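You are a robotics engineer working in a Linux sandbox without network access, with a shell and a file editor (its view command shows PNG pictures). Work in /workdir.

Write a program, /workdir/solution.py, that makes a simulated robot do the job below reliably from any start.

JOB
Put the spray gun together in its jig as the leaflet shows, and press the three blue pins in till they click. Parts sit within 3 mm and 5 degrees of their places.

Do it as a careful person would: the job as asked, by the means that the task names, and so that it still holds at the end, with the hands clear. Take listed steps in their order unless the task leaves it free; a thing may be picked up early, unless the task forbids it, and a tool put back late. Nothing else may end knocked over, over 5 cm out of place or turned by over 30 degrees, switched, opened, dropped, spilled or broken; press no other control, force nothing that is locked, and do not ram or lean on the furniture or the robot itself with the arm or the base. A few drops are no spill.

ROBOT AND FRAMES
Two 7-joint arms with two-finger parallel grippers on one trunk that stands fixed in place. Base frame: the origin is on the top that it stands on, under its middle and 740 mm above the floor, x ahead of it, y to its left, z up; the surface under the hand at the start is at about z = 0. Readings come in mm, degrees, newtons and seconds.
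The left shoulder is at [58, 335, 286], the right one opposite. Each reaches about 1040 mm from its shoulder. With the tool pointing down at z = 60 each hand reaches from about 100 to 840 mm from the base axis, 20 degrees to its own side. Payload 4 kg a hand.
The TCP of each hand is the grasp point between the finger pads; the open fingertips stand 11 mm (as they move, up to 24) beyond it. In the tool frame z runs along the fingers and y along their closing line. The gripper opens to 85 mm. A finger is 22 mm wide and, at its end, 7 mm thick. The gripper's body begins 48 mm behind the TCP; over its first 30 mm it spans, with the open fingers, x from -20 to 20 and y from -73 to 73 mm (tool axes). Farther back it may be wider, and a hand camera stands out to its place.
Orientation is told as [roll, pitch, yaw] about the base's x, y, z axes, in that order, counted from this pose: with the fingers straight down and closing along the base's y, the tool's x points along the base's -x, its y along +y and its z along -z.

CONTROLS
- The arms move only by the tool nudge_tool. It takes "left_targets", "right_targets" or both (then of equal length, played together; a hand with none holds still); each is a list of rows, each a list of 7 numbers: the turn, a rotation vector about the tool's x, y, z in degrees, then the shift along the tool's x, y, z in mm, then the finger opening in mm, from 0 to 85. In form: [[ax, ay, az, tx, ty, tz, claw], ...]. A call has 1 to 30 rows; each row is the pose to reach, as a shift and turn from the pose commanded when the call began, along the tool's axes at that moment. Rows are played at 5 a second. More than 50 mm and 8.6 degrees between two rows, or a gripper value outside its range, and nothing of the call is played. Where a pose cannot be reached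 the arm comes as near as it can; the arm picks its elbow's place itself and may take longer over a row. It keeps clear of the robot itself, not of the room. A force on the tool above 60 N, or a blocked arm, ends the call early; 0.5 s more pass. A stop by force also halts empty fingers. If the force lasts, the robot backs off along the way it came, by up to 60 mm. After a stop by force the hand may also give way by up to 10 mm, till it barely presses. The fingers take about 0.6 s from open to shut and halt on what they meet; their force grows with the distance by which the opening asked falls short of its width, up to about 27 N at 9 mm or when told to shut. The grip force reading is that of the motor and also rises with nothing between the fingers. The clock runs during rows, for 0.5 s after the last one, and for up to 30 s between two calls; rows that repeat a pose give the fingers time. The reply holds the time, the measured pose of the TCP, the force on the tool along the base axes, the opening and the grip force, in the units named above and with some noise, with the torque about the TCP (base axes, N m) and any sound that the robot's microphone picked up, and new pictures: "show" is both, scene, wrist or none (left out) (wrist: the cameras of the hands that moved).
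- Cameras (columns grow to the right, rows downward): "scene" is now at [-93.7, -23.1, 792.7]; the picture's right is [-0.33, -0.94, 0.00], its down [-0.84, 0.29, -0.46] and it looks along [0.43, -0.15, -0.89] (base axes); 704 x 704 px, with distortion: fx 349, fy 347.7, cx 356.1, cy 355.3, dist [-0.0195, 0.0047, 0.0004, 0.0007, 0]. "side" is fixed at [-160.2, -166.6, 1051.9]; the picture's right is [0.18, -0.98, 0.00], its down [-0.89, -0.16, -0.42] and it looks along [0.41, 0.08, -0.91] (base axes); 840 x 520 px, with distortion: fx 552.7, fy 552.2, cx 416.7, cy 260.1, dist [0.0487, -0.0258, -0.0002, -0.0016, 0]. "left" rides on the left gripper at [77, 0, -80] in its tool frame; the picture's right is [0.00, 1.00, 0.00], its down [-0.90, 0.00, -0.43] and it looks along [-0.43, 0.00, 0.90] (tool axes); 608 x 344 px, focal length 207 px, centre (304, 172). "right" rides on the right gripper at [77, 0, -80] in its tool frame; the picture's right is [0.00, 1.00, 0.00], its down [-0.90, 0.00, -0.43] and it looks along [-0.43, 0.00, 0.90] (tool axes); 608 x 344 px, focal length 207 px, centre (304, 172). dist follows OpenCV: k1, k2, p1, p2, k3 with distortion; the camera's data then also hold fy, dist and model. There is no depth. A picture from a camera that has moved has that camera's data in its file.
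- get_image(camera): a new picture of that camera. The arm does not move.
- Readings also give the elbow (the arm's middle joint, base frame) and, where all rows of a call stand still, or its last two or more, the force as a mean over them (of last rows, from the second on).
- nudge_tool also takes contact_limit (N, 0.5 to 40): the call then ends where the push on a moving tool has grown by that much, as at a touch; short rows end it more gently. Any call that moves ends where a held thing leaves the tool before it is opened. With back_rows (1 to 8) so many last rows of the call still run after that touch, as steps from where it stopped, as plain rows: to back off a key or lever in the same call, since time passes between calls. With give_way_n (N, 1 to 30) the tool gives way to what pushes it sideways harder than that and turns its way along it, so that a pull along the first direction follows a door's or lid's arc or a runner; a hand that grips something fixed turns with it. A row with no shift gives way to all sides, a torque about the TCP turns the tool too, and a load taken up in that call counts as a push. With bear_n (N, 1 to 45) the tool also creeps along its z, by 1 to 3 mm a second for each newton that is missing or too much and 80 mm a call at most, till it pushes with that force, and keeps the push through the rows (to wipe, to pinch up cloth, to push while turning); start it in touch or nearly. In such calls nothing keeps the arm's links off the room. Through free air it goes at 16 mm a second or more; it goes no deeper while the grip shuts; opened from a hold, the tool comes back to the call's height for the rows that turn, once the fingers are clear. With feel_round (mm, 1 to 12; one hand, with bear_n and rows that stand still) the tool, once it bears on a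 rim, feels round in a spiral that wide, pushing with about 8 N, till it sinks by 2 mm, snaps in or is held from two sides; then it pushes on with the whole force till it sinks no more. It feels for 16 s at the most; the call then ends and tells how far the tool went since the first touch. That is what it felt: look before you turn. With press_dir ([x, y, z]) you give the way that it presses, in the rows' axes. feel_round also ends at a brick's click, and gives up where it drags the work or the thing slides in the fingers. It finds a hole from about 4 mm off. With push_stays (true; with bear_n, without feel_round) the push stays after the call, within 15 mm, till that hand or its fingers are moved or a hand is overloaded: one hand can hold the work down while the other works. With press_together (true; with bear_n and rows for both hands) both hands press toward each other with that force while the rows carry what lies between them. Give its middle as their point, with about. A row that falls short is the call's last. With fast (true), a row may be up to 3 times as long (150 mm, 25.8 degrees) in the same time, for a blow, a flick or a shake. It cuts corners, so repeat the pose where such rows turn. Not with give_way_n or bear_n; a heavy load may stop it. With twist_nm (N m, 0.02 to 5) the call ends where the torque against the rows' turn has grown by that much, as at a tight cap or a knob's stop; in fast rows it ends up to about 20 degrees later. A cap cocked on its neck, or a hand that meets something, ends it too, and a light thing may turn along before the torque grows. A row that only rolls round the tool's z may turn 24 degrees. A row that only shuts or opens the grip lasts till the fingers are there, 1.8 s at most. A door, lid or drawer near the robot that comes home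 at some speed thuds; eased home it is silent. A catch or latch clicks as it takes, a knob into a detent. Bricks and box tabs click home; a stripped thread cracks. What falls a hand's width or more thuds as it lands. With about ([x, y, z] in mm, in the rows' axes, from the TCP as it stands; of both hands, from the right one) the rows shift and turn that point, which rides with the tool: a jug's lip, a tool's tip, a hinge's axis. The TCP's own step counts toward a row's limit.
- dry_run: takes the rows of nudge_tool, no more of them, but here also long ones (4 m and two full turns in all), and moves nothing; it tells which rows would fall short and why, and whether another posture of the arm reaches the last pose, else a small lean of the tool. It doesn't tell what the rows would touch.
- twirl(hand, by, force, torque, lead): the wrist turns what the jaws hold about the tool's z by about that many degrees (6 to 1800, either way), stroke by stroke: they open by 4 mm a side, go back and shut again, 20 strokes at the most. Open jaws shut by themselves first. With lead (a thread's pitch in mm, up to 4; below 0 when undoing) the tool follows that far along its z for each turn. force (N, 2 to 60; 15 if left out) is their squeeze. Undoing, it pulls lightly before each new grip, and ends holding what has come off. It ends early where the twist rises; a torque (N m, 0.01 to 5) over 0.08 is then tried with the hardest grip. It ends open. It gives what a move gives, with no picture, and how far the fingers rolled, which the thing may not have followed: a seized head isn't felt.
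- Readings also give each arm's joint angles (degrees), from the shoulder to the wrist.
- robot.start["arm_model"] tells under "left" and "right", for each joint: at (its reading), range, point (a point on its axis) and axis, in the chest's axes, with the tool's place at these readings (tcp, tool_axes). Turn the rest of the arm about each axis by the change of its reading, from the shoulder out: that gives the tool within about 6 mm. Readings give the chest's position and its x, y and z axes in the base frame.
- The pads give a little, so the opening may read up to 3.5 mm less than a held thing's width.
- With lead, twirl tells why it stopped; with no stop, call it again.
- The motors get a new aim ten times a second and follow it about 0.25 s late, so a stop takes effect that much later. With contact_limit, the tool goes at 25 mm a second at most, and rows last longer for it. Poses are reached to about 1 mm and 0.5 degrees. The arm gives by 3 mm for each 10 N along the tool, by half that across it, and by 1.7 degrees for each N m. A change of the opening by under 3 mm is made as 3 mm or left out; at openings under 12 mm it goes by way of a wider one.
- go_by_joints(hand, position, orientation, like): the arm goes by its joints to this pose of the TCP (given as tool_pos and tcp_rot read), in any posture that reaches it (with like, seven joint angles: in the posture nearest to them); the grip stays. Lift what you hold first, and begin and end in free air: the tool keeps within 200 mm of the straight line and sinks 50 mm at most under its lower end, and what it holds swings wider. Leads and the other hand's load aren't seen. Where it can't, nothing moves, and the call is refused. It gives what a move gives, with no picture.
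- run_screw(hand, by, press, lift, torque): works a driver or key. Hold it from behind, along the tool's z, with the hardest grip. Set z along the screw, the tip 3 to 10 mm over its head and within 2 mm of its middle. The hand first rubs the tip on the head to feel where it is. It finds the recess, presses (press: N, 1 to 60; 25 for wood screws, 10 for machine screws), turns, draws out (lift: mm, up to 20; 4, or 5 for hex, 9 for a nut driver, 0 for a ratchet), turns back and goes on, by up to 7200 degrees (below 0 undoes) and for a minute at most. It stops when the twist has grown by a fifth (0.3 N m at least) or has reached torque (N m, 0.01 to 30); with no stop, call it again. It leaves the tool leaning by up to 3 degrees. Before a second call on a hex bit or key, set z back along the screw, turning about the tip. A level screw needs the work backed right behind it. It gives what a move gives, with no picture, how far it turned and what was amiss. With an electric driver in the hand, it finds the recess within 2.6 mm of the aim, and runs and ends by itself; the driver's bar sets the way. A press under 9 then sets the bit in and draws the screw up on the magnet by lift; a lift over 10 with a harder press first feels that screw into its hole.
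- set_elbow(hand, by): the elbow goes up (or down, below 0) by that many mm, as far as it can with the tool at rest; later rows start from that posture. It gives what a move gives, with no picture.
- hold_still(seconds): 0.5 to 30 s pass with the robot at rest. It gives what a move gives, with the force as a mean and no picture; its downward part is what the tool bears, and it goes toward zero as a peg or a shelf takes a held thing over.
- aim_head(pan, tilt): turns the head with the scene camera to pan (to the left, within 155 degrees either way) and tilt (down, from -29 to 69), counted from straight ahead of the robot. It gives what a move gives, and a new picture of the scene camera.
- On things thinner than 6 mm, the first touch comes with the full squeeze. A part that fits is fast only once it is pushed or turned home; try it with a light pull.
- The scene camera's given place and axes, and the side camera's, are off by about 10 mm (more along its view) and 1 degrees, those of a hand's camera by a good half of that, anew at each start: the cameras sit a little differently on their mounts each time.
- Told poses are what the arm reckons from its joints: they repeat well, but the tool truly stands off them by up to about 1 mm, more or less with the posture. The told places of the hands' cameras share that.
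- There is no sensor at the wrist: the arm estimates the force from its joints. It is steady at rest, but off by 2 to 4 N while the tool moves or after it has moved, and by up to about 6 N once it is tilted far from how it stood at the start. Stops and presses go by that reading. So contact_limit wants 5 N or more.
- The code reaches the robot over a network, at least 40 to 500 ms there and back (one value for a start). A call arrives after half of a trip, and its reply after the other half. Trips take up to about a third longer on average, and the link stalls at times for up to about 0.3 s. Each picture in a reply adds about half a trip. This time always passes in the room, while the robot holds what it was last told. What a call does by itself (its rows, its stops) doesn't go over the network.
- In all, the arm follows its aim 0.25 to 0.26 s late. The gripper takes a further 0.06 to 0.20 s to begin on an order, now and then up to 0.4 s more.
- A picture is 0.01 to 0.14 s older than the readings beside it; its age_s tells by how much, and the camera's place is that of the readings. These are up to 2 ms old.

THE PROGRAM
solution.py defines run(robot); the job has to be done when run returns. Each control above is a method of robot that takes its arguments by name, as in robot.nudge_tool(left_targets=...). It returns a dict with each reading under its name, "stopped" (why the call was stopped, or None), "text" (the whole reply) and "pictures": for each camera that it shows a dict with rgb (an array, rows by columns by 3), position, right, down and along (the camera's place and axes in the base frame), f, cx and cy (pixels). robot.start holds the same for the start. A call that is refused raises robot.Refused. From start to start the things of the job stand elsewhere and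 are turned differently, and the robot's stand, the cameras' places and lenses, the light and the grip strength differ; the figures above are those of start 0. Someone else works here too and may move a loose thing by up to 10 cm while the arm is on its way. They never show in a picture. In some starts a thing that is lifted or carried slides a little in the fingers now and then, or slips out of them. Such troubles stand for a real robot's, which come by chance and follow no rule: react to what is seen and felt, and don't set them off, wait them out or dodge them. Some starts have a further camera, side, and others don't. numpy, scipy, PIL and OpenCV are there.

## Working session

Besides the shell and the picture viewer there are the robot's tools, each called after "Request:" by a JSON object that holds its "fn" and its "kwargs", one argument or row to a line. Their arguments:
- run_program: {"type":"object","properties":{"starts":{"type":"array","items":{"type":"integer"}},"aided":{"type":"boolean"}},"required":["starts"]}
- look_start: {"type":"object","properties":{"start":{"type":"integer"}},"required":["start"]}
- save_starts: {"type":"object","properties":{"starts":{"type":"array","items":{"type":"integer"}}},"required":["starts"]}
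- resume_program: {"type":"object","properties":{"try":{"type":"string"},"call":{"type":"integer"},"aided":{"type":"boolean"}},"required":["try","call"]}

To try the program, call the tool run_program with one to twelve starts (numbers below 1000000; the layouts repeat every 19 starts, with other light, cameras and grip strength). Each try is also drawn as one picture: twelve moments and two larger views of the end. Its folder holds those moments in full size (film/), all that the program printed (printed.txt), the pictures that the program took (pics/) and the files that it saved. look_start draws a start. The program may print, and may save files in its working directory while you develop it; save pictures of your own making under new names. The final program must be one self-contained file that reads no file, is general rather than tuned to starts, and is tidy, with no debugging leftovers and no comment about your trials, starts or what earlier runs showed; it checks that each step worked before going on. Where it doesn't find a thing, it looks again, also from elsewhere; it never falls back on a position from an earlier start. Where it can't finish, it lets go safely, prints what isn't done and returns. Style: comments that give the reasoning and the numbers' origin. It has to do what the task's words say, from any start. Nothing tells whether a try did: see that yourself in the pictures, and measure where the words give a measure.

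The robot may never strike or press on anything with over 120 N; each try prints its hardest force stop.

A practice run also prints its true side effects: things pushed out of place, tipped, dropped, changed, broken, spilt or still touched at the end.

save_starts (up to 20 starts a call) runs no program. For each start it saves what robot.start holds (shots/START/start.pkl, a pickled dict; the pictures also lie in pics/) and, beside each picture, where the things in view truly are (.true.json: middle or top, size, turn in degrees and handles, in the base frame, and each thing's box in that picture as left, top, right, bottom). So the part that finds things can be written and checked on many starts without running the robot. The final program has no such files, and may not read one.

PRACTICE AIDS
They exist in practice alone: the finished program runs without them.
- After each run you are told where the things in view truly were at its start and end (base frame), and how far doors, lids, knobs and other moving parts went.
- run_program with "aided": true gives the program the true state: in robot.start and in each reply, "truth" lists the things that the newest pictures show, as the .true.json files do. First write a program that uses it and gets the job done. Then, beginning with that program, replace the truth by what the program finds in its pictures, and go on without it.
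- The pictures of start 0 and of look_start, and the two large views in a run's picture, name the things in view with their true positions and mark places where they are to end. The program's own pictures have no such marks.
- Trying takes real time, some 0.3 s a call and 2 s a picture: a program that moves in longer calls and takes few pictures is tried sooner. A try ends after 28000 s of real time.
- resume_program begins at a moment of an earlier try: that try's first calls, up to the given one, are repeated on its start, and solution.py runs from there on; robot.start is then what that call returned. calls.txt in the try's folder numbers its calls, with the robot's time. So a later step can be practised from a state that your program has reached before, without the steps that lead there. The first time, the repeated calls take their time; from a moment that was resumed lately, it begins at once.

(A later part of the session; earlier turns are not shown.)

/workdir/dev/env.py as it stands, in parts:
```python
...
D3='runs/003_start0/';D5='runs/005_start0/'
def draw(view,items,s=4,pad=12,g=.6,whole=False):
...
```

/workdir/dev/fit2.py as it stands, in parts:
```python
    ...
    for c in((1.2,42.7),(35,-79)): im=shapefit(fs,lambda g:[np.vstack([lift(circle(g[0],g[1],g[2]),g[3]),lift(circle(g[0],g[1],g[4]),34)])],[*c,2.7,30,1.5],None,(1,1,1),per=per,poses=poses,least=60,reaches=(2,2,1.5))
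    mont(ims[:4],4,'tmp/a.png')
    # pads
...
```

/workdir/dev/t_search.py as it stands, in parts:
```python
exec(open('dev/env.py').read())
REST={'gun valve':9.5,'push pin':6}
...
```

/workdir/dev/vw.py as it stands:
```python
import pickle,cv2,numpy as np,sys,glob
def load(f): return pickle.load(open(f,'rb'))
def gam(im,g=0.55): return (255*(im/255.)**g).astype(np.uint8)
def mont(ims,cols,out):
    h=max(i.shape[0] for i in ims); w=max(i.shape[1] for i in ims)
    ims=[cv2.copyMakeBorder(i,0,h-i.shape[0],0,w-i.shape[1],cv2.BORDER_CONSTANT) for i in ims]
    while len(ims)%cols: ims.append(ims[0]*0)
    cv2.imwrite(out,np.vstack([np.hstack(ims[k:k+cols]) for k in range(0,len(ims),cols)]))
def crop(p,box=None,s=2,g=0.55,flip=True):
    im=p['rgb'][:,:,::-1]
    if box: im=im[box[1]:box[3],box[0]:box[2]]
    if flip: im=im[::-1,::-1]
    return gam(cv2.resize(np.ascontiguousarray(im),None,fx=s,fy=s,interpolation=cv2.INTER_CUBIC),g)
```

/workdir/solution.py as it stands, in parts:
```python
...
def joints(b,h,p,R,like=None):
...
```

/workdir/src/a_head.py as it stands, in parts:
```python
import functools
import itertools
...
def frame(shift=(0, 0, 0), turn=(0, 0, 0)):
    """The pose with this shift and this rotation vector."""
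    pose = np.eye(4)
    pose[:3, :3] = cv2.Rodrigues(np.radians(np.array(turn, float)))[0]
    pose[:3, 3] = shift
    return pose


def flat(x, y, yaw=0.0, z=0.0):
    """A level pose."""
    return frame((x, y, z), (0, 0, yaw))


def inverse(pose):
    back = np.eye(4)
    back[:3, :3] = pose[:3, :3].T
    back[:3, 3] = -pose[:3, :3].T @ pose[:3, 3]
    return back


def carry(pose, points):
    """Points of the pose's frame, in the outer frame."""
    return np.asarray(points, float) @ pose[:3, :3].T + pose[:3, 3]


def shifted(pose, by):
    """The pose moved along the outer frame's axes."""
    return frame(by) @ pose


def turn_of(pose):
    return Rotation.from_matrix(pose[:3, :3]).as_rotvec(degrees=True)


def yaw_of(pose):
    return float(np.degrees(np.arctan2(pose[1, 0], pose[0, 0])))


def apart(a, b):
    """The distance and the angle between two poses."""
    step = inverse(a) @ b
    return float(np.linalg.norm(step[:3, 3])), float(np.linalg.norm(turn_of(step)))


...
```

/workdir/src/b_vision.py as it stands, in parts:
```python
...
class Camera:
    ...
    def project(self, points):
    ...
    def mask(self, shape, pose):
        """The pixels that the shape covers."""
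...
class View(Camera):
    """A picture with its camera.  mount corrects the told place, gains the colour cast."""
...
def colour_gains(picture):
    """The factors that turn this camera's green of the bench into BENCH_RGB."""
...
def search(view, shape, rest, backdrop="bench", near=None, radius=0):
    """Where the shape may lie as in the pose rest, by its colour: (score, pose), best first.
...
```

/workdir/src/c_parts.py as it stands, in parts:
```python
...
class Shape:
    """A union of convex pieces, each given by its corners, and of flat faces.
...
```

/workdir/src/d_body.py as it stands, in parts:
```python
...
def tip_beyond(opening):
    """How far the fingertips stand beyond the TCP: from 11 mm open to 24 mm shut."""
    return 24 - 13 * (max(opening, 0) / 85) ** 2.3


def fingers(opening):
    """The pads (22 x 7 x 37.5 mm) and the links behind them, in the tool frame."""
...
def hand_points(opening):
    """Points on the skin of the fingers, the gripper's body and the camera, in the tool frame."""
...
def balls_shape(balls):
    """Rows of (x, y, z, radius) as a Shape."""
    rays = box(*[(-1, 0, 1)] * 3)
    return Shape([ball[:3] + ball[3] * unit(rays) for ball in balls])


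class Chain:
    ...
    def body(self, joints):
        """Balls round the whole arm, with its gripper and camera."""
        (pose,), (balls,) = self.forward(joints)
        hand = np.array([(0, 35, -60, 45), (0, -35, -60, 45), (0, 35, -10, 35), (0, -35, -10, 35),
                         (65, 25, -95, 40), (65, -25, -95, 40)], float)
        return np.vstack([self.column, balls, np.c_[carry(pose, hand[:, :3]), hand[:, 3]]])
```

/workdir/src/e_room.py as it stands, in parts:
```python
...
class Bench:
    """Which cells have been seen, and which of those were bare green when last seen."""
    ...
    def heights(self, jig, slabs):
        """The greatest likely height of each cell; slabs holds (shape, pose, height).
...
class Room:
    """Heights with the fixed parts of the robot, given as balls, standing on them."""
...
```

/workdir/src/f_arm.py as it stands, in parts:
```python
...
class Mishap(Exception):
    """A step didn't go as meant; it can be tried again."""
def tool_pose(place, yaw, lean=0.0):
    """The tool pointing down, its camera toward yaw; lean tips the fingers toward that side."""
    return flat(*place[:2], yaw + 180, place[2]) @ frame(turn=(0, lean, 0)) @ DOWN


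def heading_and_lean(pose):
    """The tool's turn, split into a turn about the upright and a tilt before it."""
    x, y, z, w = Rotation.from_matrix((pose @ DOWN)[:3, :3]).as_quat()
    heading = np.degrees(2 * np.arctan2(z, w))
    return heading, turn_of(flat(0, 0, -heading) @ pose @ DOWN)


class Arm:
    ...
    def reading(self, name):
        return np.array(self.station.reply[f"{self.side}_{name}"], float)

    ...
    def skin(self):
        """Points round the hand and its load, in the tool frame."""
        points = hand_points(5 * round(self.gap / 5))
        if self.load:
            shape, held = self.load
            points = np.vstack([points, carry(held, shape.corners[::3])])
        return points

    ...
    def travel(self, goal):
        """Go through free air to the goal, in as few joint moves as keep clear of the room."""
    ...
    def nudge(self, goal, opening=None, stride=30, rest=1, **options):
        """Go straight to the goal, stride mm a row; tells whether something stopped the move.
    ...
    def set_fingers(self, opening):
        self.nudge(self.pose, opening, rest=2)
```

```bash
cd /workdir; cat > src/g_grips.py <<'E'


# ----------------------------------------------------------------------------
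# How each part is held, and where it goes.
# ----------------------------------------------------------------------------

Grip = collections.namedtuple("Grip", "pose width opening cost")
# edges: the shapes that are fitted.  lying: the height of the origin on the bench.
# grips leave the fingers room in the shell; with ferry grips the part can only be moved.
Part = collections.namedtuple("Part", "name shape edges lying grips ferry")


def pinches(x, y, headings, low, width, leans=(0,), cost=0.0, room=7):
    """Grips with the fingertips' middle at (x, y) and their lowest corner at z = low.

    The camera is toward the heading; the fingers come down with room mm to spare each side.
    """
    back = frame((0, 0, -tip_beyond(width)))
    return [Grip(tool_pose((x, y, low + 11 * abs(np.sin(np.radians(lean)))), heading, lean) @ back,
                 width, width + 2 * room, cost + abs(lean) / 8)
            for heading in headings for lean in leans]


def pin_pinch(lean):
    """A pin held by its head from behind, so that a quarter turn about the pads stands it up.

    Only the pads' lower corners take the head, to leave as much shaft free as can be.
    """
    across = 11 * np.cos(np.radians(lean))
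    corner = 7.0 - 4.5 / np.tan(np.radians(lean))
    return pinches(corner + across, 0, [0], -4.5, 11.5, [lean])[0]._replace(cost=abs(60 - lean) / 4)


WIDE = (0, 15, -15, 30, -30)
CATCH_PART = Part("safety catch", CATCH, [CATCH], 0,
                  pinches(-3.55, 20.2, [-80], 10.5, 9, (0, 10, -10), room=5),
                  pinches(-3.7, 21, [-80, 100], 5, 9, WIDE, room=5))
TRIGGER_PART = Part("trigger", TRIGGER, [TRIGGER], 0,
                    pinches(-3.2, -30, [84], 4, 12, (0, 15, -15), room=6)
                    + pinches(-3.5, -50, [92.3], 4, 12, (0, 15, -15), 2, room=6),
                    [grip for x, y, heading in ((-2.7, -25, 84), (-3.5, -52, 92.3), (-2.6, -70, 92.3),
                                                (-0.3, -96, 97.4))
                     for grip in pinches(x, y, [heading, heading + 180], 4, 12, WIDE,
                                         abs(y + 52) / 20, room=5)])
SPRING_PART = Part("spring", SPRING, [SPRING], 5.5,
                   pinches(0, 0, [0, 180], -2.3, 11), [])
VALVE_PART = Part("valve", VALVE, [BRASS, PIPES], 9.5,
                  pinches(5.1, -44.5, [99.8], -4, 12),
                  pinches(5.1, -44.5, [99.8, -80.2], -7, 12, WIDE))
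COVER_PART = Part("cover", COVER, [COVER, LABEL], 0,
                  pinches(53.6, 7.5, [101.8], 2.5, 44.2, (0, 12, -12), room=6),
                  pinches(53.6, 7.5, [101.8, -78.2], 2, 44.2, WIDE)
                  + pinches(-5, 59.3, [0, 180], 2, 62, WIDE, 1))
PIN_PART = Part("pin", PIN, [PIN], 6, [pin_pinch(lean) for lean in (60, 52)],
                pinches(4.5, 0, [0, 180], -4, 11.5, (0,))
                + [grip for heading in (0, 180) for lean in (15, -15, 30, -30) for grip in
                   pinches(4.5 + np.sign(lean) * np.cos(np.radians(heading)) * 7, 0, [heading], -4.5,
                           11.5, [lean])])

# Places in the jig's frame.  A spring is the same end for end, a pin however it is turned.
CATCH_PLACE = flat(*CATCH_POST, 0, FLOOR)
TRIGGER_PLACE = flat(*TRIGGER_POST, 0, FLOOR)
SPRING_PLACES = [flat(-21, 55, yaw, FLOOR + 5.5) for yaw in (0, 180)]
VALVE_PLACE = flat(38, 67.2, 0, RIM)
COVER_PLACE = flat(0, 0, 0, RIM)


def pin_places(hole):
    """A pin upright with its tip level with the cover's top."""
    return [flat(*hole, yaw, TOP + 26.8) @ frame(turn=(0, 90, 0)) for yaw in range(0, 360, 20)]
E
sed -i 's/^import functools$/import collections\nimport functools/' src/a_head.py
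cat > src/h_station.py <<'E'


# ----------------------------------------------------------------------------
# The workplace: looking, and what is known of it.
# ----------------------------------------------------------------------------

JIG = Shape([box((-107, 107), (-103, 103), (0, TOP))])


class Station:
    """The robot, the last reply from it, and what its cameras have shown."""

    def __init__(self, robot):
        self.robot, self.reply = robot, robot.start
        self.gains = {name: colour_gains(robot.start["pictures"][name])
                      for name in ("scene", "left", "right")}
        self.arms = [Arm(self, "right"), Arm(self, "left")]
        self.bench = Bench()
        self.scene_mount = np.eye(4)
        self.jig = None  # the pose of the gun's frame
        self.slabs = {}  # shape: (pose, height) of the wide low things that are known
        self.fitted = []  # (shape, pose in the jig's frame) of what is in the shell
        self.overviews = []  # pictures of much of the bench, the newest first
        self.heights = None
        self.parked = set()

    def call(self, control, **arguments):
        try:
            self.reply = {**self.reply, **getattr(self.robot, control)(**arguments)}
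        except self.robot.Refused as why:
            raise Mishap(f"{control} was refused: {why}") from None
        return self.reply

    def room(self, arm=None):
        """The obstacles; for an arm that is about to move, with the other arm among them."""
        if self.heights is None:
            slabs = [(shape, *rest) for shape, rest in self.slabs.items()]
            self.heights = self.bench.heights(self.jig, slabs + [(JIG, self.jig, TOP)])
        balls = [STAND + [0, 0, 0, 6]] + [
            other.chain.column if arm in (None, other) else other.chain.body(other.joints)
            for other in self.arms]
        return Room(self.heights, np.vstack(balls))

    def take_in(self, view, **how):
        self.bench.take_in(view, **how)
        self.heights = None

    def view(self, arm=None):
        """A new picture from the arm's camera or else the head's, with the robot masked."""
        name = arm.side if arm else "scene"
        picture = self.call("get_image", camera=name)["pictures"][name]
        mount = self.scene_mount if not arm else np.eye(4) if arm.mount is None else arm.mount
        view = View(picture, mount, self.gains[name])
        balls = np.vstack([STAND] + [other.chain.body(other.joints)[:None if other is not arm else 20]
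                                     for other in self.arms])
        view.hidden = view.mask(balls_shape(balls + [0, 0, 0, 5]), np.eye(4))
        if arm:
            view.hidden |= cv2.dilate(view.mask(fingers(arm.gap), arm.pose), np.ones((5, 5)))
        return view

    def survey(self):
        """Find the jig with the head's camera, and map the bench."""
        best = 0.0
        for pan, tilt in ((0, 60), (-40, 55), (40, 55), (0, 35)):
            self.call("aim_head", pan=pan, tilt=tilt)
            view = self.view()
            self.take_in(view)
            self.overviews.insert(0, view)
            for score, pose in search(view, SHELL, np.eye(4), "white")[:1]:
                if score > best:
                    best, self.jig = score, pose
            if best > 0.5:
                break
        if best < 0.4:
            raise Mishap("the jig isn't to be seen")
        self.see_shell(view, 10, 4)

    def see_shell(self, view, spread=1.5, turn=0.5, hidden=0):
        """Correct the jig's pose by the outline of the shell; tells how well that fitted."""
        jig, hidden = self.jig, view.hidden | hidden
        for shape, pose in self.fitted:
            if shape is not COVER:
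                hidden |= cv2.dilate(view.mask(shape, jig @ pose), np.ones((9, 9)))
        x, (count,), (share,) = fit([(view, SHELL, lambda x: jig @ flat(*x), hidden)],
                                    (spread, spread, turn))
        if count > 40 and share > 0.5:
            self.jig = jig @ flat(*x)
        return share * (count > 40)

    def park(self, arm):
        """Put the hand high up on its own side, as far out as the room allows."""
        room, outward = self.room(arm), np.sign(arm.chain.shoulder[1])
        options = []
        for bearing, turn in itertools.product(range(-20, 80, 10), (180, 90, -90)):
            spot = carry(flat(*arm.chain.shoulder[:2], outward * bearing), (330, 0, 340))
            pose = tool_pose(spot, outward * bearing + turn)
            options.append((arm.cost(pose, room, arm.skin()) - bearing / 25
                            + apart(pose, arm.pose)[1] / 200, pose))
        arm.travel(min(options, key=lambda option: option[0])[1])
        self.parked.add(arm)

    def use(self, arm):
        """Clear the other arm away, and see that this one's camera is measured."""
        for other in self.arms:
            if other is not arm and other not in self.parked:
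                self.park(other)
        self.parked.discard(arm)
        if arm.mount is None:
            self.calibrate(arm)

    def lookout(self, arm, spot, distance, room, unlike=()):
        """The (cost, pose) from which the arm best looks at the spot, unlike some earlier poses."""
        options = []
        for yaw, lean, far in itertools.product(range(0, 360, 30), range(-20, 60, 15), (1, 1.35)):
            pose = tool_pose((0, 0, 0), yaw, lean)
            lens = pose @ LENS
            sight = spot - np.outer(np.linspace(70, far * distance, 12), lens[:3, 2])
            pose = shifted(pose, sight[-1] - lens[:3, 3])
            alike = sum(max(100 - apart(pose, other)[1], 0) / 12 for other in unlike)
            cost = (abs(lean - 25) / 12 + 5 * (far - 1) + apart(pose, arm.pose)[1] / 120 + alike
                    + 2 * room.rub(sight))
            options.append((cost, pose))
        best = (np.inf, None)
        for cost, pose in sorted(options, key=lambda option: option[0]):
            if cost > best[0]:
                break
            cost += arm.cost(pose, room, hand_points(85))
            if cost < best[0]:
                best = (cost, pose)
        return best

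    def look(self, arm, spot, distance, unlike=()):
        """A picture of the spot from about this distance, with the fingers out of the way."""
        _, pose = self.lookout(arm, spot, distance, self.room(arm), unlike)
        if pose is None:
            raise Mishap("the hand can't get to look there")
        arm.travel(pose)
        if arm.opening < 85:
            arm.set_fingers(85)
        return self.view(arm)

    def calibrate(self, arm):
        """Measure how the hand's camera sits on its mount, from four looks at the jig.

        Only one mount makes the jig stand still while the hand turns and tilts over it.
        """
        poses, views = [], []
        for distance in (260, 200, 190, 220):
            views.append(self.look(arm, self.jig[:3, 3], distance, poses))
            poses.append(arm.pose)
            if len(views) == 1:
                finds = search(views[0], SHELL, np.eye(4), "white", self.jig[:3, 3], 60)
                if finds and finds[0][0] > 0.4 and not self.fitted:
                    self.jig = finds[0][1]
                    self.see_shell(views[0], 5, 4)
        jig = self.jig

        def place(view, slip):
            # The shell has about 1 mm of play on the plate; the bench's height is open too.
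            return lambda x: (view.pose @ inverse(view.pose @ frame(x[:3], x[3:6]))
                              @ jig @ flat(*x[6:10]) @ flat(*(slip * x[10:])))

        x, counts, shares = fit([(view, shape, place(view, shape is PLATE), view.hidden)
                                 for view in views for shape in (SHELL, PLATE)],
                                [6] * 3 + [0.7] * 3 + [8, 8, 1.5, 1] + [1, 1, 0.5],
                                (12, 9, 6, 4, 2.5, 2, 2))
        if np.average(shares, weights=counts) < 0.5:
            raise Mishap("the camera can't be measured against the jig")
        arm.mount = frame(x[:3], x[3:6])
        self.jig = jig @ flat(*x[6:9])
        self.level = x[9]
E
cat > dev/hooks.py <<'E'


# ---- development hooks ----
import pickle, time as _time
np.set_printoptions(suppress=True, linewidth=220, precision=2)
_N = [0]; _S = []
def P(pose): return f"({pose[0,3]:.1f},{pose[1,3]:.1f},{pose[2,3]:.1f}|{heading_and_lean(pose)[0]:.1f},{heading_and_lean(pose)[1][:2].round(1)})"
def PP(pose): return f"({pose[0,3]:.2f},{pose[1,3]:.2f},{pose[2,3]:.2f}|{turn_of(pose).round(1)})"
_call = Station.call
def _logged(self, control, **a):
    if not _S: _S.append(self)
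    try: r = _call(self, control, **a)
    except Mishap as e: print('   REFUSED', control, a, e); raise
    _N[0] += 1
    side = a.get('hand') or next((k[:-8] for k in a if k.endswith('_targets')), None)
    if side:
        arm = next(x for x in self.arms if x.side == side)
        extra = f" like-dev {np.abs(arm.joints - a['like']).max():.0f} q{arm.joints.round().astype(int).tolist()}" if 'like' in a else f" F{arm.reading('force').round(1).tolist()}"
        snd = [l for l in r['text'].split('\n') if 'sound' in l.lower() or 'heard' in l.lower()]
        print(f"  #{_N[0]} {r['time_s']:.0f}s {side[0]} {control[:5]} {P(arm.pose)} gap {arm.gap:.1f}/{arm.reading('grasp_force'):.0f}{extra}", r['stopped'] or '', *snd)
    return r
Station.call = _logged
_view = Station.view
def _viewed(self, arm=None):
    v = _view(self, arm); v.number = _N[0]
    name = arm.side if arm else 'scene'
    pickle.dump(dict(picture=self.reply['pictures'][name], pose=v.pose, gains=self.gains[name], hidden=v.hidden, tool=arm.pose if arm else None, gap=arm.gap if arm else None, load=arm.load[1] if arm and arm.load else None, jig=self.jig, mount=arm.mount if arm else None), open(f'v{_N[0]:03d}.pkl', 'wb'))
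    return v
Station.view = _viewed
_fit = fit; _K = [0]
def fit(targets, sigma, *a, **k):
    x, n, s = _fit(targets, sigma, *a, **k)
    names = [next((k for k, v in globals().items() if v is t[1]), '?') for t in targets]
    print(f"  fit v{getattr(targets[0][0], 'number', 0)}", names[:3], x, n, np.round(s, 2))
    _K[0] += 1
    pickle.dump([(getattr(t[0], 'number', 0), nm, t[2](x)) for t, nm in zip(targets, names)], open(f'f{_K[0]:03d}.pkl', 'wb'))
    return x, n, s
E
cat > dev/build.py <<'E'
import glob,sys
parts=[open(f).read() for f in sorted(glob.glob('/workdir/src/*.py'))]
parts+=[open(f).read() for f in sys.argv[1:]]
open('/workdir/solution.py','w').write(''.join(parts)); compile(''.join(parts),'solution.py','exec')
E
cat > dev/x1.py <<'E'

def run(robot):
    st = Station(robot); t=_time.time()
    st.survey(); print('jig', PP(st.jig))
    r,l = st.arms
    st.use(r); print('mount', PP(r.mount), 'jig', PP(st.jig), st.level)
    # settle test
    g = tool_pose(carry(st.jig,(0,20,80)), yaw_of(st.jig)+90)
    r.travel(g); v=st.view(r); print('err',PP(inverse(g)@r.pose)); st.see_shell(v); print('jig', PP(st.jig))
    for d in ((0,0,0),(.5,0,0),(.5,.5,0),(0,0,-.5),(3,-3,0),(0,0,-25),(0,0,0)):
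        h=shifted(g,d); r.nudge(h); e=PP(inverse(h)@r.pose); st.call('hold_still',seconds=0.5); print('err',e,PP(inverse(h)@r.pose))
    print(st.reply['text'])
    st.use(l); print('mount', PP(l.mount), 'jig', PP(st.jig), st.level)
    print('real', _time.time()-t)
E
python3 dev/build.py dev/hooks.py dev/x1.py
```

```text
(no output)
```

Request:
{"fn": "run_program", "kwargs": {
  "starts": [0],
  "aided": true
}}

```text
start 0: the program ran to its end; ended at 111 s after 40 calls; force stops 0; side effects: none; picture: runs/006_start0/film.png
truly, at the start (base frame, mm): safety catch middle [162.0, -141.0, 10.0], turned 101.0 degrees; trigger middle [322.0, 221.0, 10.0], turned 88.0 degrees; gun valve middle [471.0, 55.0, 10.0], turned -91.0 degrees; gun cover middle [264.0, -448.0, 7.0], turned 7.0 degrees; trigger spring middle [507.0, 132.0, 25.0], turned -95.0 degrees; push pin middle [326.0, 29.0, 6.0], turned -3.0 degrees; push pin middle [101.0, 185.0, 6.0], turned 50.0 degrees; push pin middle [112.0, 47.0, 6.0], turned -118.0 degrees; gun shell middle [364.0, -199.0, 20.0], turned -90.0 degrees; leaflet middle [609.0, -291.0, 133.0], turned -85.0 degrees; pump manifold middle [440.0, 330.0, 28.0], turned -90.0 degrees; parts block middle [485.0, 134.0, 11.0], turned -95.0 degrees; plunger seal middle [340.0, 277.0, 5.0], turned -90.0 degrees; plunger seal middle [340.0, 341.0, 5.0], turned -90.0 degrees; plunger seal middle [340.0, 405.0, 5.0], turned -90.0 degrees; brass ring middle [270.0, 277.0, 5.0], turned -90.0 degrees
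truly, at the end (base frame, mm): safety catch middle [162.0, -141.0, 10.0], turned 101.0 degrees; trigger middle [322.0, 221.0, 10.0], turned 88.0 degrees; gun valve middle [471.0, 55.0, 10.0], turned -91.0 degrees; gun cover middle [264.0, -448.0, 7.0], turned 7.0 degrees; trigger spring middle [507.0, 132.0, 25.0], turned -95.0 degrees; push pin middle [326.0, 29.0, 6.0], turned -3.0 degrees; push pin middle [101.0, 185.0, 6.0], turned 50.0 degrees; push pin middle [112.0, 47.0, 6.0], turned -118.0 degrees; gun shell middle [364.0, -199.0, 20.0], turned -90.0 degrees; leaflet middle [609.0, -291.0, 133.0], turned -85.0 degrees; parts block middle [485.0, 134.0, 11.0], turned -95.0 degrees
.2 -0.2]) gap 85.1/0 F[-0.1, 0.0, -1.8] 
err (0.25,0.45,0.10|[-0.2 -0.2 -0.3]) (0.15,0.45,0.10|[-0.2 -0.2 -0.3])
  #25 59s r nudge (385.2,-198.1,55.1|179.3,[-0.2  0.2]) gap 85.1/0 F[-1.1, 0.6, -0.9] 
err (-0.36,0.35,-0.10|[0.2 0.2 0.1]) (-0.26,0.25,-0.30|[0.2 0.2 0.1])
  #27 61s r nudge (385.5,-196.8,79.8|179.4,[ 0.1 -0.1]) gap 85.1/0 F[-0.9, -0.9, -4.5] 
err (-0.07,-0.95,0.20|[-0.1 -0.1 -0. ]) (0.03,-0.75,0.30|[-0.1 -0.1 -0. ])
time_s: 62.1
left_tool_pos: [172.6, 640.0, 340.0]
left_tcp_rot: [0.1, -0.2, -19.8]
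left_force: [-1.4, -1.0, -0.1]
left_mean force: [-1.43, -0.91, -0.05]
left_ft_torque: [-0.05, -0.26, -0.2]
left_finger_gap: 85.1
left_grasp_force: 0.1
left_joint angles: [-136.2, 18.0, -84.9, 96.1, 17.9, 82.4, -110.9]
left_elbow: [-37.1, 408.0, 688.0]
right_tool_pos: [385.6, -197.0, 79.7]
right_tcp_rot: [0.1, -0.1, 179.4]
right_force: [-0.9, -1.0, -4.5]
right_mean force: [-0.9, -0.95, -4.47]
right_ft_torque: [-0.06, -0.05, -0.07]
right_finger_gap: 85.1
right_grasp_force: 0.1
right_joint angles: [57.9, 34.5, 50.2, 123.5, -41.5, 40.9, 20.0]
right_elbow: [195.1, -129.1, 629.9]
chest position: [-0.1, -0.1, 285.8]
chest axes: [[1.0, 0.0, 0.0], [0.0, 1.0, 0.0], [0.0, 0.0, 1.0]]
head pan, tilt: [0.0, 60.0]
  #29 67s r go_by (192.1,-600.0,316.5|198.1,[0.4 0. ]) gap 85.1/0 like-dev 8 q[24, 17, 110, 107, -16, 79, 107] 
  #30 69s r go_by (172.7,-640.3,340.1|200.1,[ 0.  -0.1]) gap 85.1/0 like-dev 7 q[8, 14, 96, 99, -14, 82, 111] 
  #31 73s l go_by (295.1,171.8,233.0|177.8,[-0.  14.4]) gap 85.1/0 like-dev 8 q[-58, 13, -111, 127, 30, 52, -69] 
  #32 81s l go_by (385.7,-168.1,155.1|60.4,[ 0.2 25.1]) gap 85.1/0 like-dev 1 q[28, 46, -29, 79, -4, 51, 74] 
  fit v33 ['SHELL'] [ 0.22 -0.81  5.69] [340] [0.41]
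  #34 86s l go_by (356.0,-185.0,120.9|128.8,[ 0.1 25.3]) gap 85.1/0 like-dev 1 q[73, 36, 16, 101, -14, 20, 2] 
  #35 90s l go_by (333.7,-198.0,94.5|179.7,[-0.1 24.8]) gap 85.1/0 like-dev 1 q[96, 51, 39, 84, -9, 44, -65] 
  #37 96s l go_by (367.5,-209.0,91.0|-89.9,[ 0.2 10.1]) gap 85.1/0 like-dev 1 q[67, 61, 12, 47, -6, 82, -149] 
  #39 110s l go_by (370.8,-198.0,120.2|-0.1,[ 0.3 10. ]) gap 85.1/0 like-dev 2 q[50, 56, -14, 53, 3, 77, 121] 
  fit v33 ['SHELL', 'PLATE', 'SHELL'] [ 4.1  -5.71 -7.56 -0.42  0.16 -0.01 -0.08 -4.6   6.33  0.47  0.16  0.09  0.12] [333, 254, 400, 281, 395, 301, 364, 261] [0.95 0.99 0.91 0.97 0.92 0.97 0.92 0.94]
mount (4.10,-5.71,-7.56|[-0.4  0.2 -0. ]) jig (362.99,-197.25,0.00|[  0.    0.  -89.7]) 0.4740443787243209
real 122.65523338317871
```

```bash
cd /workdir; head -32 runs/006_start0/printed.txt | cut -c1-230
```

```text
  fit v2 ['SHELL'] [ 1.04 -5.4   5.54] [146] [0.94]
jig (366.11,-176.29,0.00|[ -0.   -0.  -90.5])
  #3 18s l go_by (172.4,640.0,340.1|-19.8,[ 0.1 -0.2]) gap 85.1/0 like-dev 8 q[-136, 18, -85, 96, 18, 82, -111] 
  #4 20s r go_by (395.9,-193.4,154.8|-30.0,[ 0.1 25.1]) gap 85.1/0 like-dev 1 q[-14, 37, -35, 99, 1, 67, 131] 
  fit v5 ['SHELL'] [ 2.66 -3.03  6.53] [333] [0.62]
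  #6 24s r go_by (364.5,-163.4,95.1|90.1,[-0.  24.9]) gap 85.1/0 like-dev 3 q[2, 68, -80, 108, 64, 99, 165] 
  #8 34s r go_by (376.2,-190.8,90.7|209.9,[-0.1 -5.2]) gap 85.1/0 like-dev 1 q[10, 30, -19, 117, 15, 41, -9] 
  #10 40s r go_by (364.5,-231.1,114.7|-89.8,[-0.  25.1]) gap 85.1/0 like-dev 3 q[-47, 36, -57, 129, 9, 28, 78] 
  fit v5 ['SHELL', 'PLATE', 'SHELL'] [ 1.37  1.57  5.99 -0.21 -0.17  0.87 -0.19  0.59 -1.13 -1.8   0.06  0.28  0.06] [334, 248, 431, 304, 443, 323, 370, 270] [0.95 1.   0.93 0.97 0.72 0.86 0.94 0.99]
mount (1.37,1.57,5.99|[-0.2 -0.2  0.9]) jig (365.56,-197.54,0.00|[ -0.   -0.  -90.6]) -1.798702466869241
  #12 44s r go_by (375.1,-214.7,97.3|224.6,[-0.1 12.5]) gap 85.1/0 like-dev 1 q[13, 20, -1, 135, -22, 16, 52] 
  #13 47s r go_by (385.7,-197.8,79.9|179.3,[-0.1  0.1]) gap 85.1/0 like-dev 3 q[58, 34, 51, 124, -42, 41, 21] 
err (0.14,0.05,0.10|[0.1 0.1 0.1])
  fit v14 ['SHELL'] [-0.37  3.22  0.1 ] [446] [0.51]
jig (368.78,-197.20,0.00|[ -0.   -0.  -90.5])
  #15 48s r nudge (385.7,-197.8,80.0|179.3,[-0.1  0.1]) gap 85.1/0 F[-0.6, 0.7, -2.8] 
err (0.14,0.05,0.00|[0.1 0.1 0.1]) (0.14,0.05,0.00|[0.1 0.1 0.1])
  #17 50s r nudge (385.7,-197.9,80.0|179.6,[ 0.2 -0.2]) gap 85.1/0 F[-0.3, 1.6, -2.3] 
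err (-0.36,0.15,0.00|[-0.2 -0.2 -0.2]) (-0.36,0.15,-0.10|[-0.2 -0.2 -0.2])
  #19 52s r nudge (386.4,-196.6,80.2|179.6,[ 0.2 -0.2]) gap 85.1/0 F[0.1, 0.7, -1.6] 
err (0.33,-0.65,-0.20|[-0.2 -0.2 -0.2]) (0.34,-0.55,-0.20|[-0.2 -0.2 -0.2])
  #21 54s r nudge (385.6,-197.8,79.0|179.1,[-0.3  0.3]) gap 85.1/0 F[0.4, -0.4, -2.3] 
err (0.04,0.05,0.50|[0.3 0.3 0.3]) (0.04,-0.05,0.50|[0.3 0.3 0.3])
  #23 57s r nudge (388.8,-201.2,79.9|179.7,[ 0.2 -0.2]) gap 85.1/0 F[-0.1, 0.0, -1.8] 
err (0.25,0.45,0.10|[-0.2 -0.2 -0.3]) (0.15,0.45,0.10|[-0.2 -0.2 -0.3])
  #25 59s r nudge (385.2,-198.1,55.1|179.3,[-0.2  0.2]) gap 85.1/0 F[-1.1, 0.6, -0.9] 
err (-0.36,0.35,-0.10|[0.2 0.2 0.1]) (-0.26,0.25,-0.30|[0.2 0.2 0.1])
  #27 61s r nudge (385.5,-196.8,79.8|179.4,[ 0.1 -0.1]) gap 85.1/0 F[-0.9, -0.9, -4.5] 
err (-0.07,-0.95,0.20|[-0.1 -0.1 -0. ]) (0.03,-0.75,0.30|[-0.1 -0.1 -0. ])
time_s: 62.1
left_tool_pos: [172.6, 640.0, 340.0]
left_tcp_rot: [0.1, -0.2, -19.8]
```

```bash
cd /workdir; cat >> dev/env.py <<'E'
def getview(run,n):
    d=load(f'{run}/v{n:03d}.pkl'); v=View(d['picture'],gains=d['gains']); v.pose=d['pose']; v.eye=v.pose[:3,3]; v.hidden=d['hidden']; v.d=d; return v
def rundir(k): return sorted(glob.glob(f'runs/{int(k):03d}_*'))[0]
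E
cat > dev/show.py <<'E'
# show.py RUN  vN[:scale] ... : pictures with the last fit of each shape drawn in; "c" suffix crops
exec(open('dev/env.py').read())
run=rundir(sys.argv[1]); fits=[load(f) for f in sorted(glob.glob(run+'/f[0-9]*.pkl'))]; ims=[]
for a in sys.argv[2:]:
    c=a.endswith('c'); a=a.rstrip('c'); n,s=(a.split(':')+['1.5'])[:2]; n=int(n); v=getview(run,n); items={}
    for F in fits:
        for k,name,pose in F:
            if k==n and name in globals() and not(c and name in('SHELL','PLATE')): items[name]=(globals()[name],pose)
    if items: im=draw(v,list(items.values()),float(s),pad=25,whole=not c)
    else: im=gam(cv2.resize(np.uint8(np.clip(v.rgb[...,::-1],0,255)),None,fx=float(s),fy=float(s),interpolation=cv2.INTER_CUBIC),.6)
    if not c:
        cs,_=cv2.findContours(cv2.resize(v.hidden,im.shape[1::-1],interpolation=cv2.INTER_NEAREST),cv2.RETR_LIST,cv2.CHAIN_APPROX_SIMPLE); cv2.drawContours(im,cs,-1,(0,140,255),1)
    if v.d['tool'] is not None: im=np.ascontiguousarray(im[::-1,::-1])
    cv2.putText(im,str(n),(4,16),0,.6,(0,0,255),2); ims.append(im)
mont(ims,max(1,min(len(ims),1900//max(i.shape[1] for i in ims))),'tmp/a.png')
E
python3 dev/show.py 6 9 14
```

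```text
(no output)
```

View /workdir/tmp/a.png

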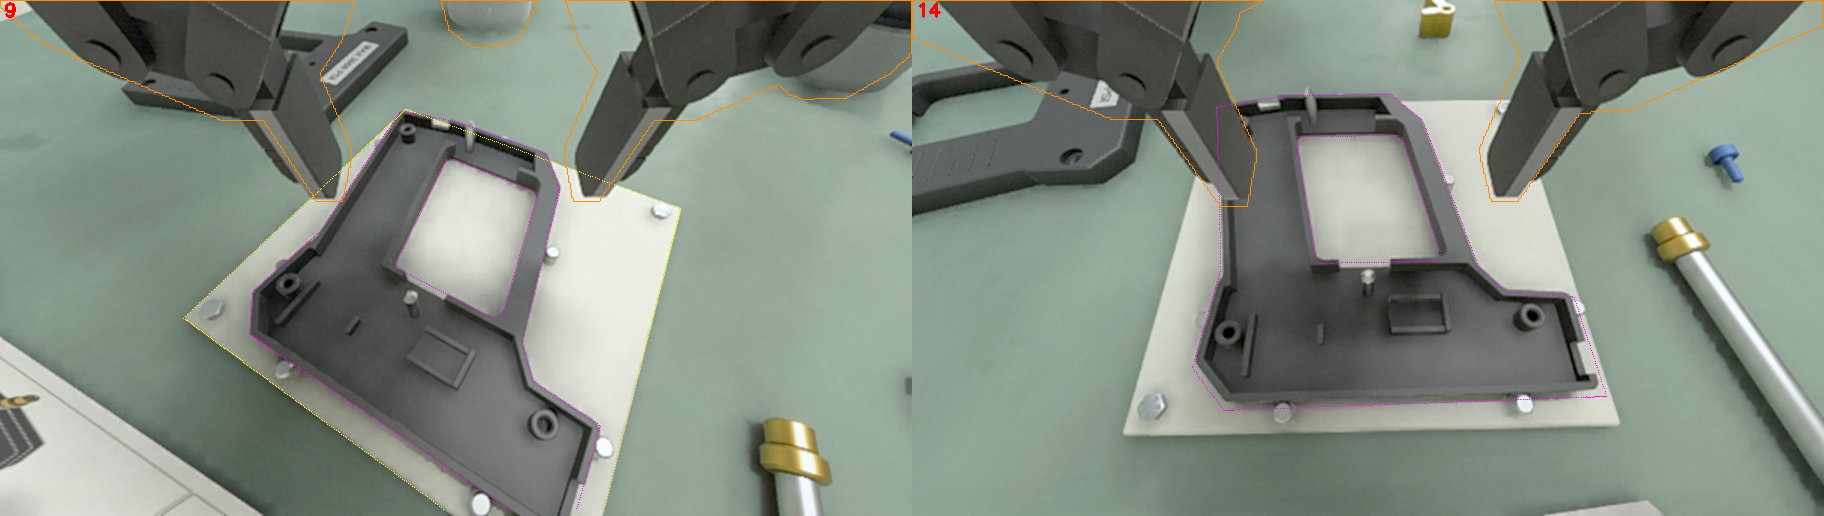

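```bash
cd /workdir; cat > /tmp/v.py <<'E'
exec(open('dev/env.py').read())
fs=glob.glob(D5+'pin_*')+glob.glob(D5+'trig*')+glob.glob(D3+'catch*')+glob.glob(D5+'v*_0*')
A=np.median([load(f)['rgb'] for f in fs],0); p=dict(load(fs[0])); p['rgb']=A
p.update(position=[77.,0,-80.],right=[0,1.,0],down=[-.9027,0,-.4304],along=[-.4304,0,.9027])
v=View(p,M0); s=6; x0,y0,x1,y1=365,200,515,344
im=gam(cv2.resize(np.uint8(A[y0:y1,x0:x1,::-1]),None,fx=s,fy=s,interpolation=cv2.INTER_CUBIC),.5); raw=im.copy()
B=box((-11,11),(42.5,49.5),(11-37.5,11)); q=(v.project(B)-[x0,y0]+.5)*s-.5
for i in range(8):
    for j in range(i):
        if bin(i^j).count('1')==1: cv2.line(im,tuple(np.int32(q[i])),tuple(np.int32(q[j])),(255,0,255),1)
mont([raw[::-1,::-1],im[::-1,::-1]],2,'tmp/a.png')
s0=load('shots/0/start.pkl'); c=s0['pictures']['right']; v=View(c); T=frame(s0['right_tool_pos'],Rotation.from_euler('xyz',s0['right_tcp_rot'],degrees=True).as_rotvec(degrees=True))@DOWN; print((inverse(T)@v.pose).round(4).tolist())
E
python3 /tmp/v.py
```

```text
[[0.0012, -0.9027, -0.4303, 75.7997], [1.0, 0.0016, -0.0005, 0.048], [0.0011, -0.4303, 0.9027, -80.3003], [0.0, 0.0, 0.0, 1.0]]
```

View /workdir/tmp/a.png

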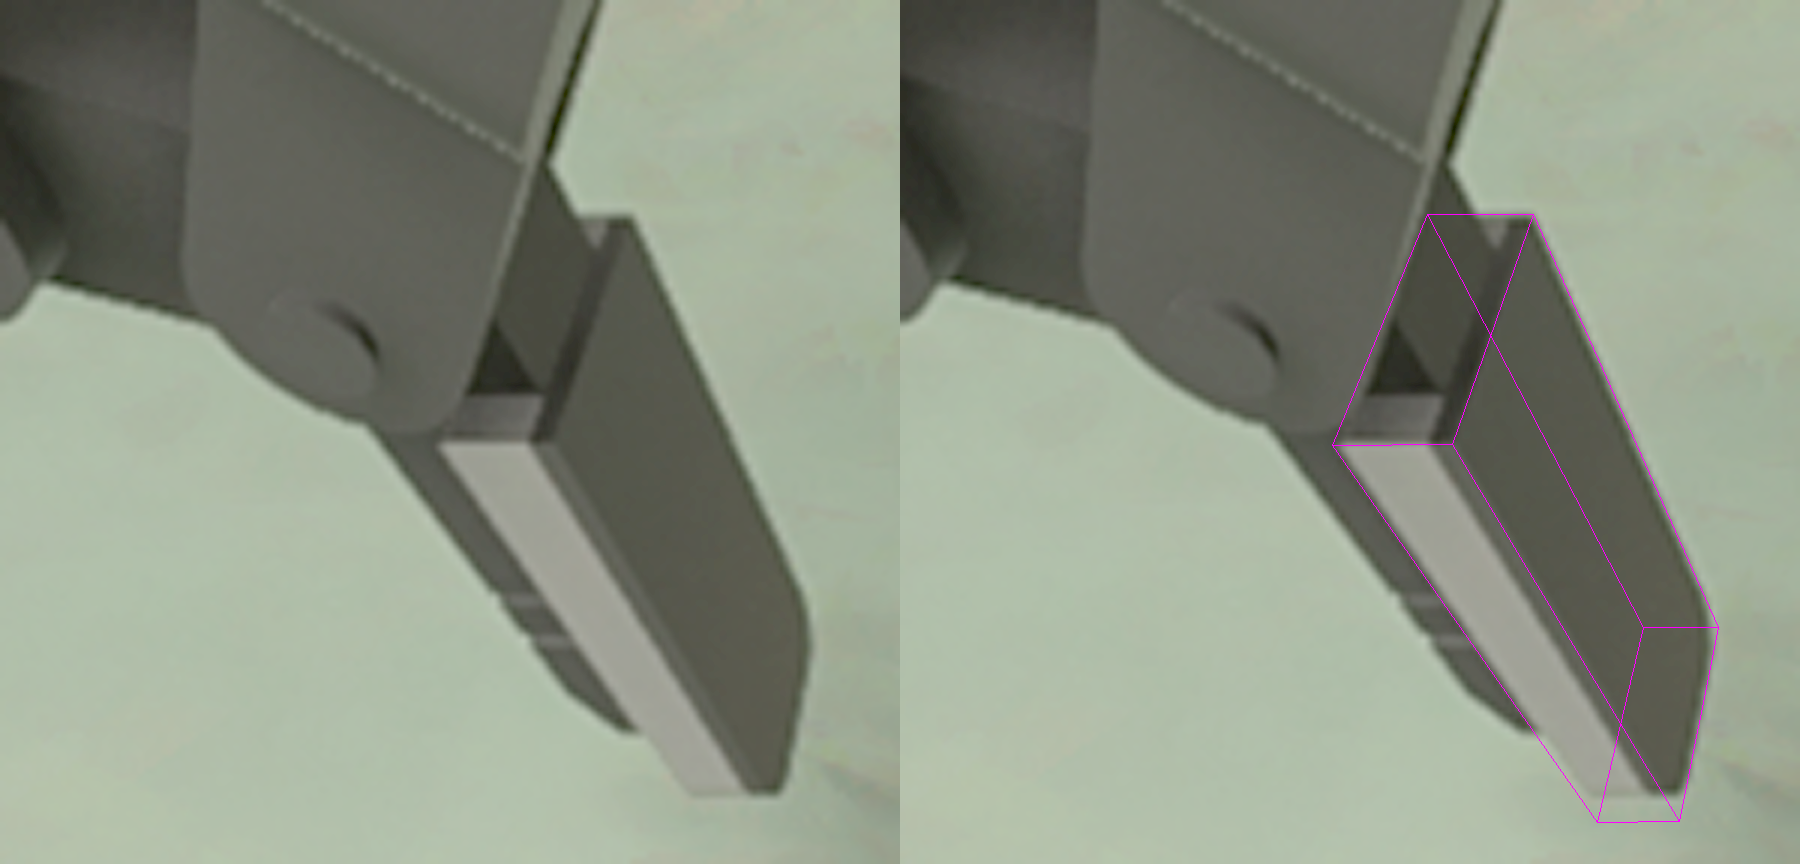

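```bash
cd /workdir; cat > /tmp/v.py <<'E'
exec(open('dev/env.py').read())
run=rundir(6)
for f in sorted(glob.glob(run+'/v*.pkl')):
    d=load(f)
    if d['tool'] is None: continue
    v=View(d['picture']); C=inverse(d['tool'])@v.pose
    print(f[-8:],C[:3,3],turn_of(C@inverse(frame(turn=(0,-25.49,0))@frame(turn=(0,0,90)))),'base diff',v.eye-carry(d['tool'],(77,0,-80)),d['picture'].get('age_s'))
for n in range(8):
    s=load(f'shots/{n}/start.pkl'); o=[]
    for h in('left','right'):
        T=frame(s[h+'_tool_pos'],Rotation.from_euler('xyz',s[h+'_tcp_rot'],degrees=True).as_rotvec(degrees=True))@DOWN; o.append((inverse(T)@View(s['pictures'][h]).pose)[:3,3])
    print(n,*o)
E
python3 /tmp/v.py
```

```text
v005.pkl [ 76.52   0.82 -80.77] [ 0.08 -0.03 -0.04] base diff [1.07 0.32 0.49] 0.016
v007.pkl [ 76.81  -0.84 -80.44] [-0.04  0.07  0.03] base diff [0.84 0.36 0.32] 0.025
v009.pkl [ 78.06   0.65 -80.41] [-0.04 -0.03 -0.05] base diff [ 1.27 -0.02  0.31] 0.037
v011.pkl [ 76.91   1.42 -80.03] [-0.   -0.07  0.09] base diff [ 1.42 -0.09 -0.01] 0.039
v014.pkl [ 78.14  -0.39 -80.36] [-0.08 -0.01 -0.01] base diff [1.15 0.38 0.37] 0.031
v033.pkl [ 77.41   1.45 -79.9 ] [ 0.03  0.05 -0.01] base diff [-1.46  0.36  0.09] 0.03
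v036.pkl [ 75.49  -0.42 -80.89] [ 0.01 -0.03 -0.07] base diff [-1.74  0.43  0.18] 0.027
v038.pkl [ 77.37  -1.61 -79.67] [ 0.07 -0.05  0.04] base diff [-1.61  0.42 -0.26] 0.041
v040.pkl [ 78.56   0.81 -79.87] [0.09 0.06 0.  ] base diff [-1.56  0.81  0.15] 0.043
0 [ 78.4   0.3 -79.8] [ 75.8    0.05 -80.3 ]
1 [ 78.5    0.03 -80.2 ] [ 75.76   0.57 -80.33]
2 [ 80.57  -1.36 -78.84] [ 76.5   0.8 -80.2]
3 [ 76.24   0.9  -80.27] [ 77.46  -0.64 -80.24]
4 [ 76.26  -1.13 -80.03] [ 77.9   0.8 -79.9]
5 [ 77.4  -1.3 -80.1] [ 76.94   1.1  -80.37]
6 [ 78.06  -0.47 -79.94] [ 76.06   0.17 -79.93]
7 [ 75.9    0.74 -80.2 ] [ 77.2  -0.5 -80.2]
```

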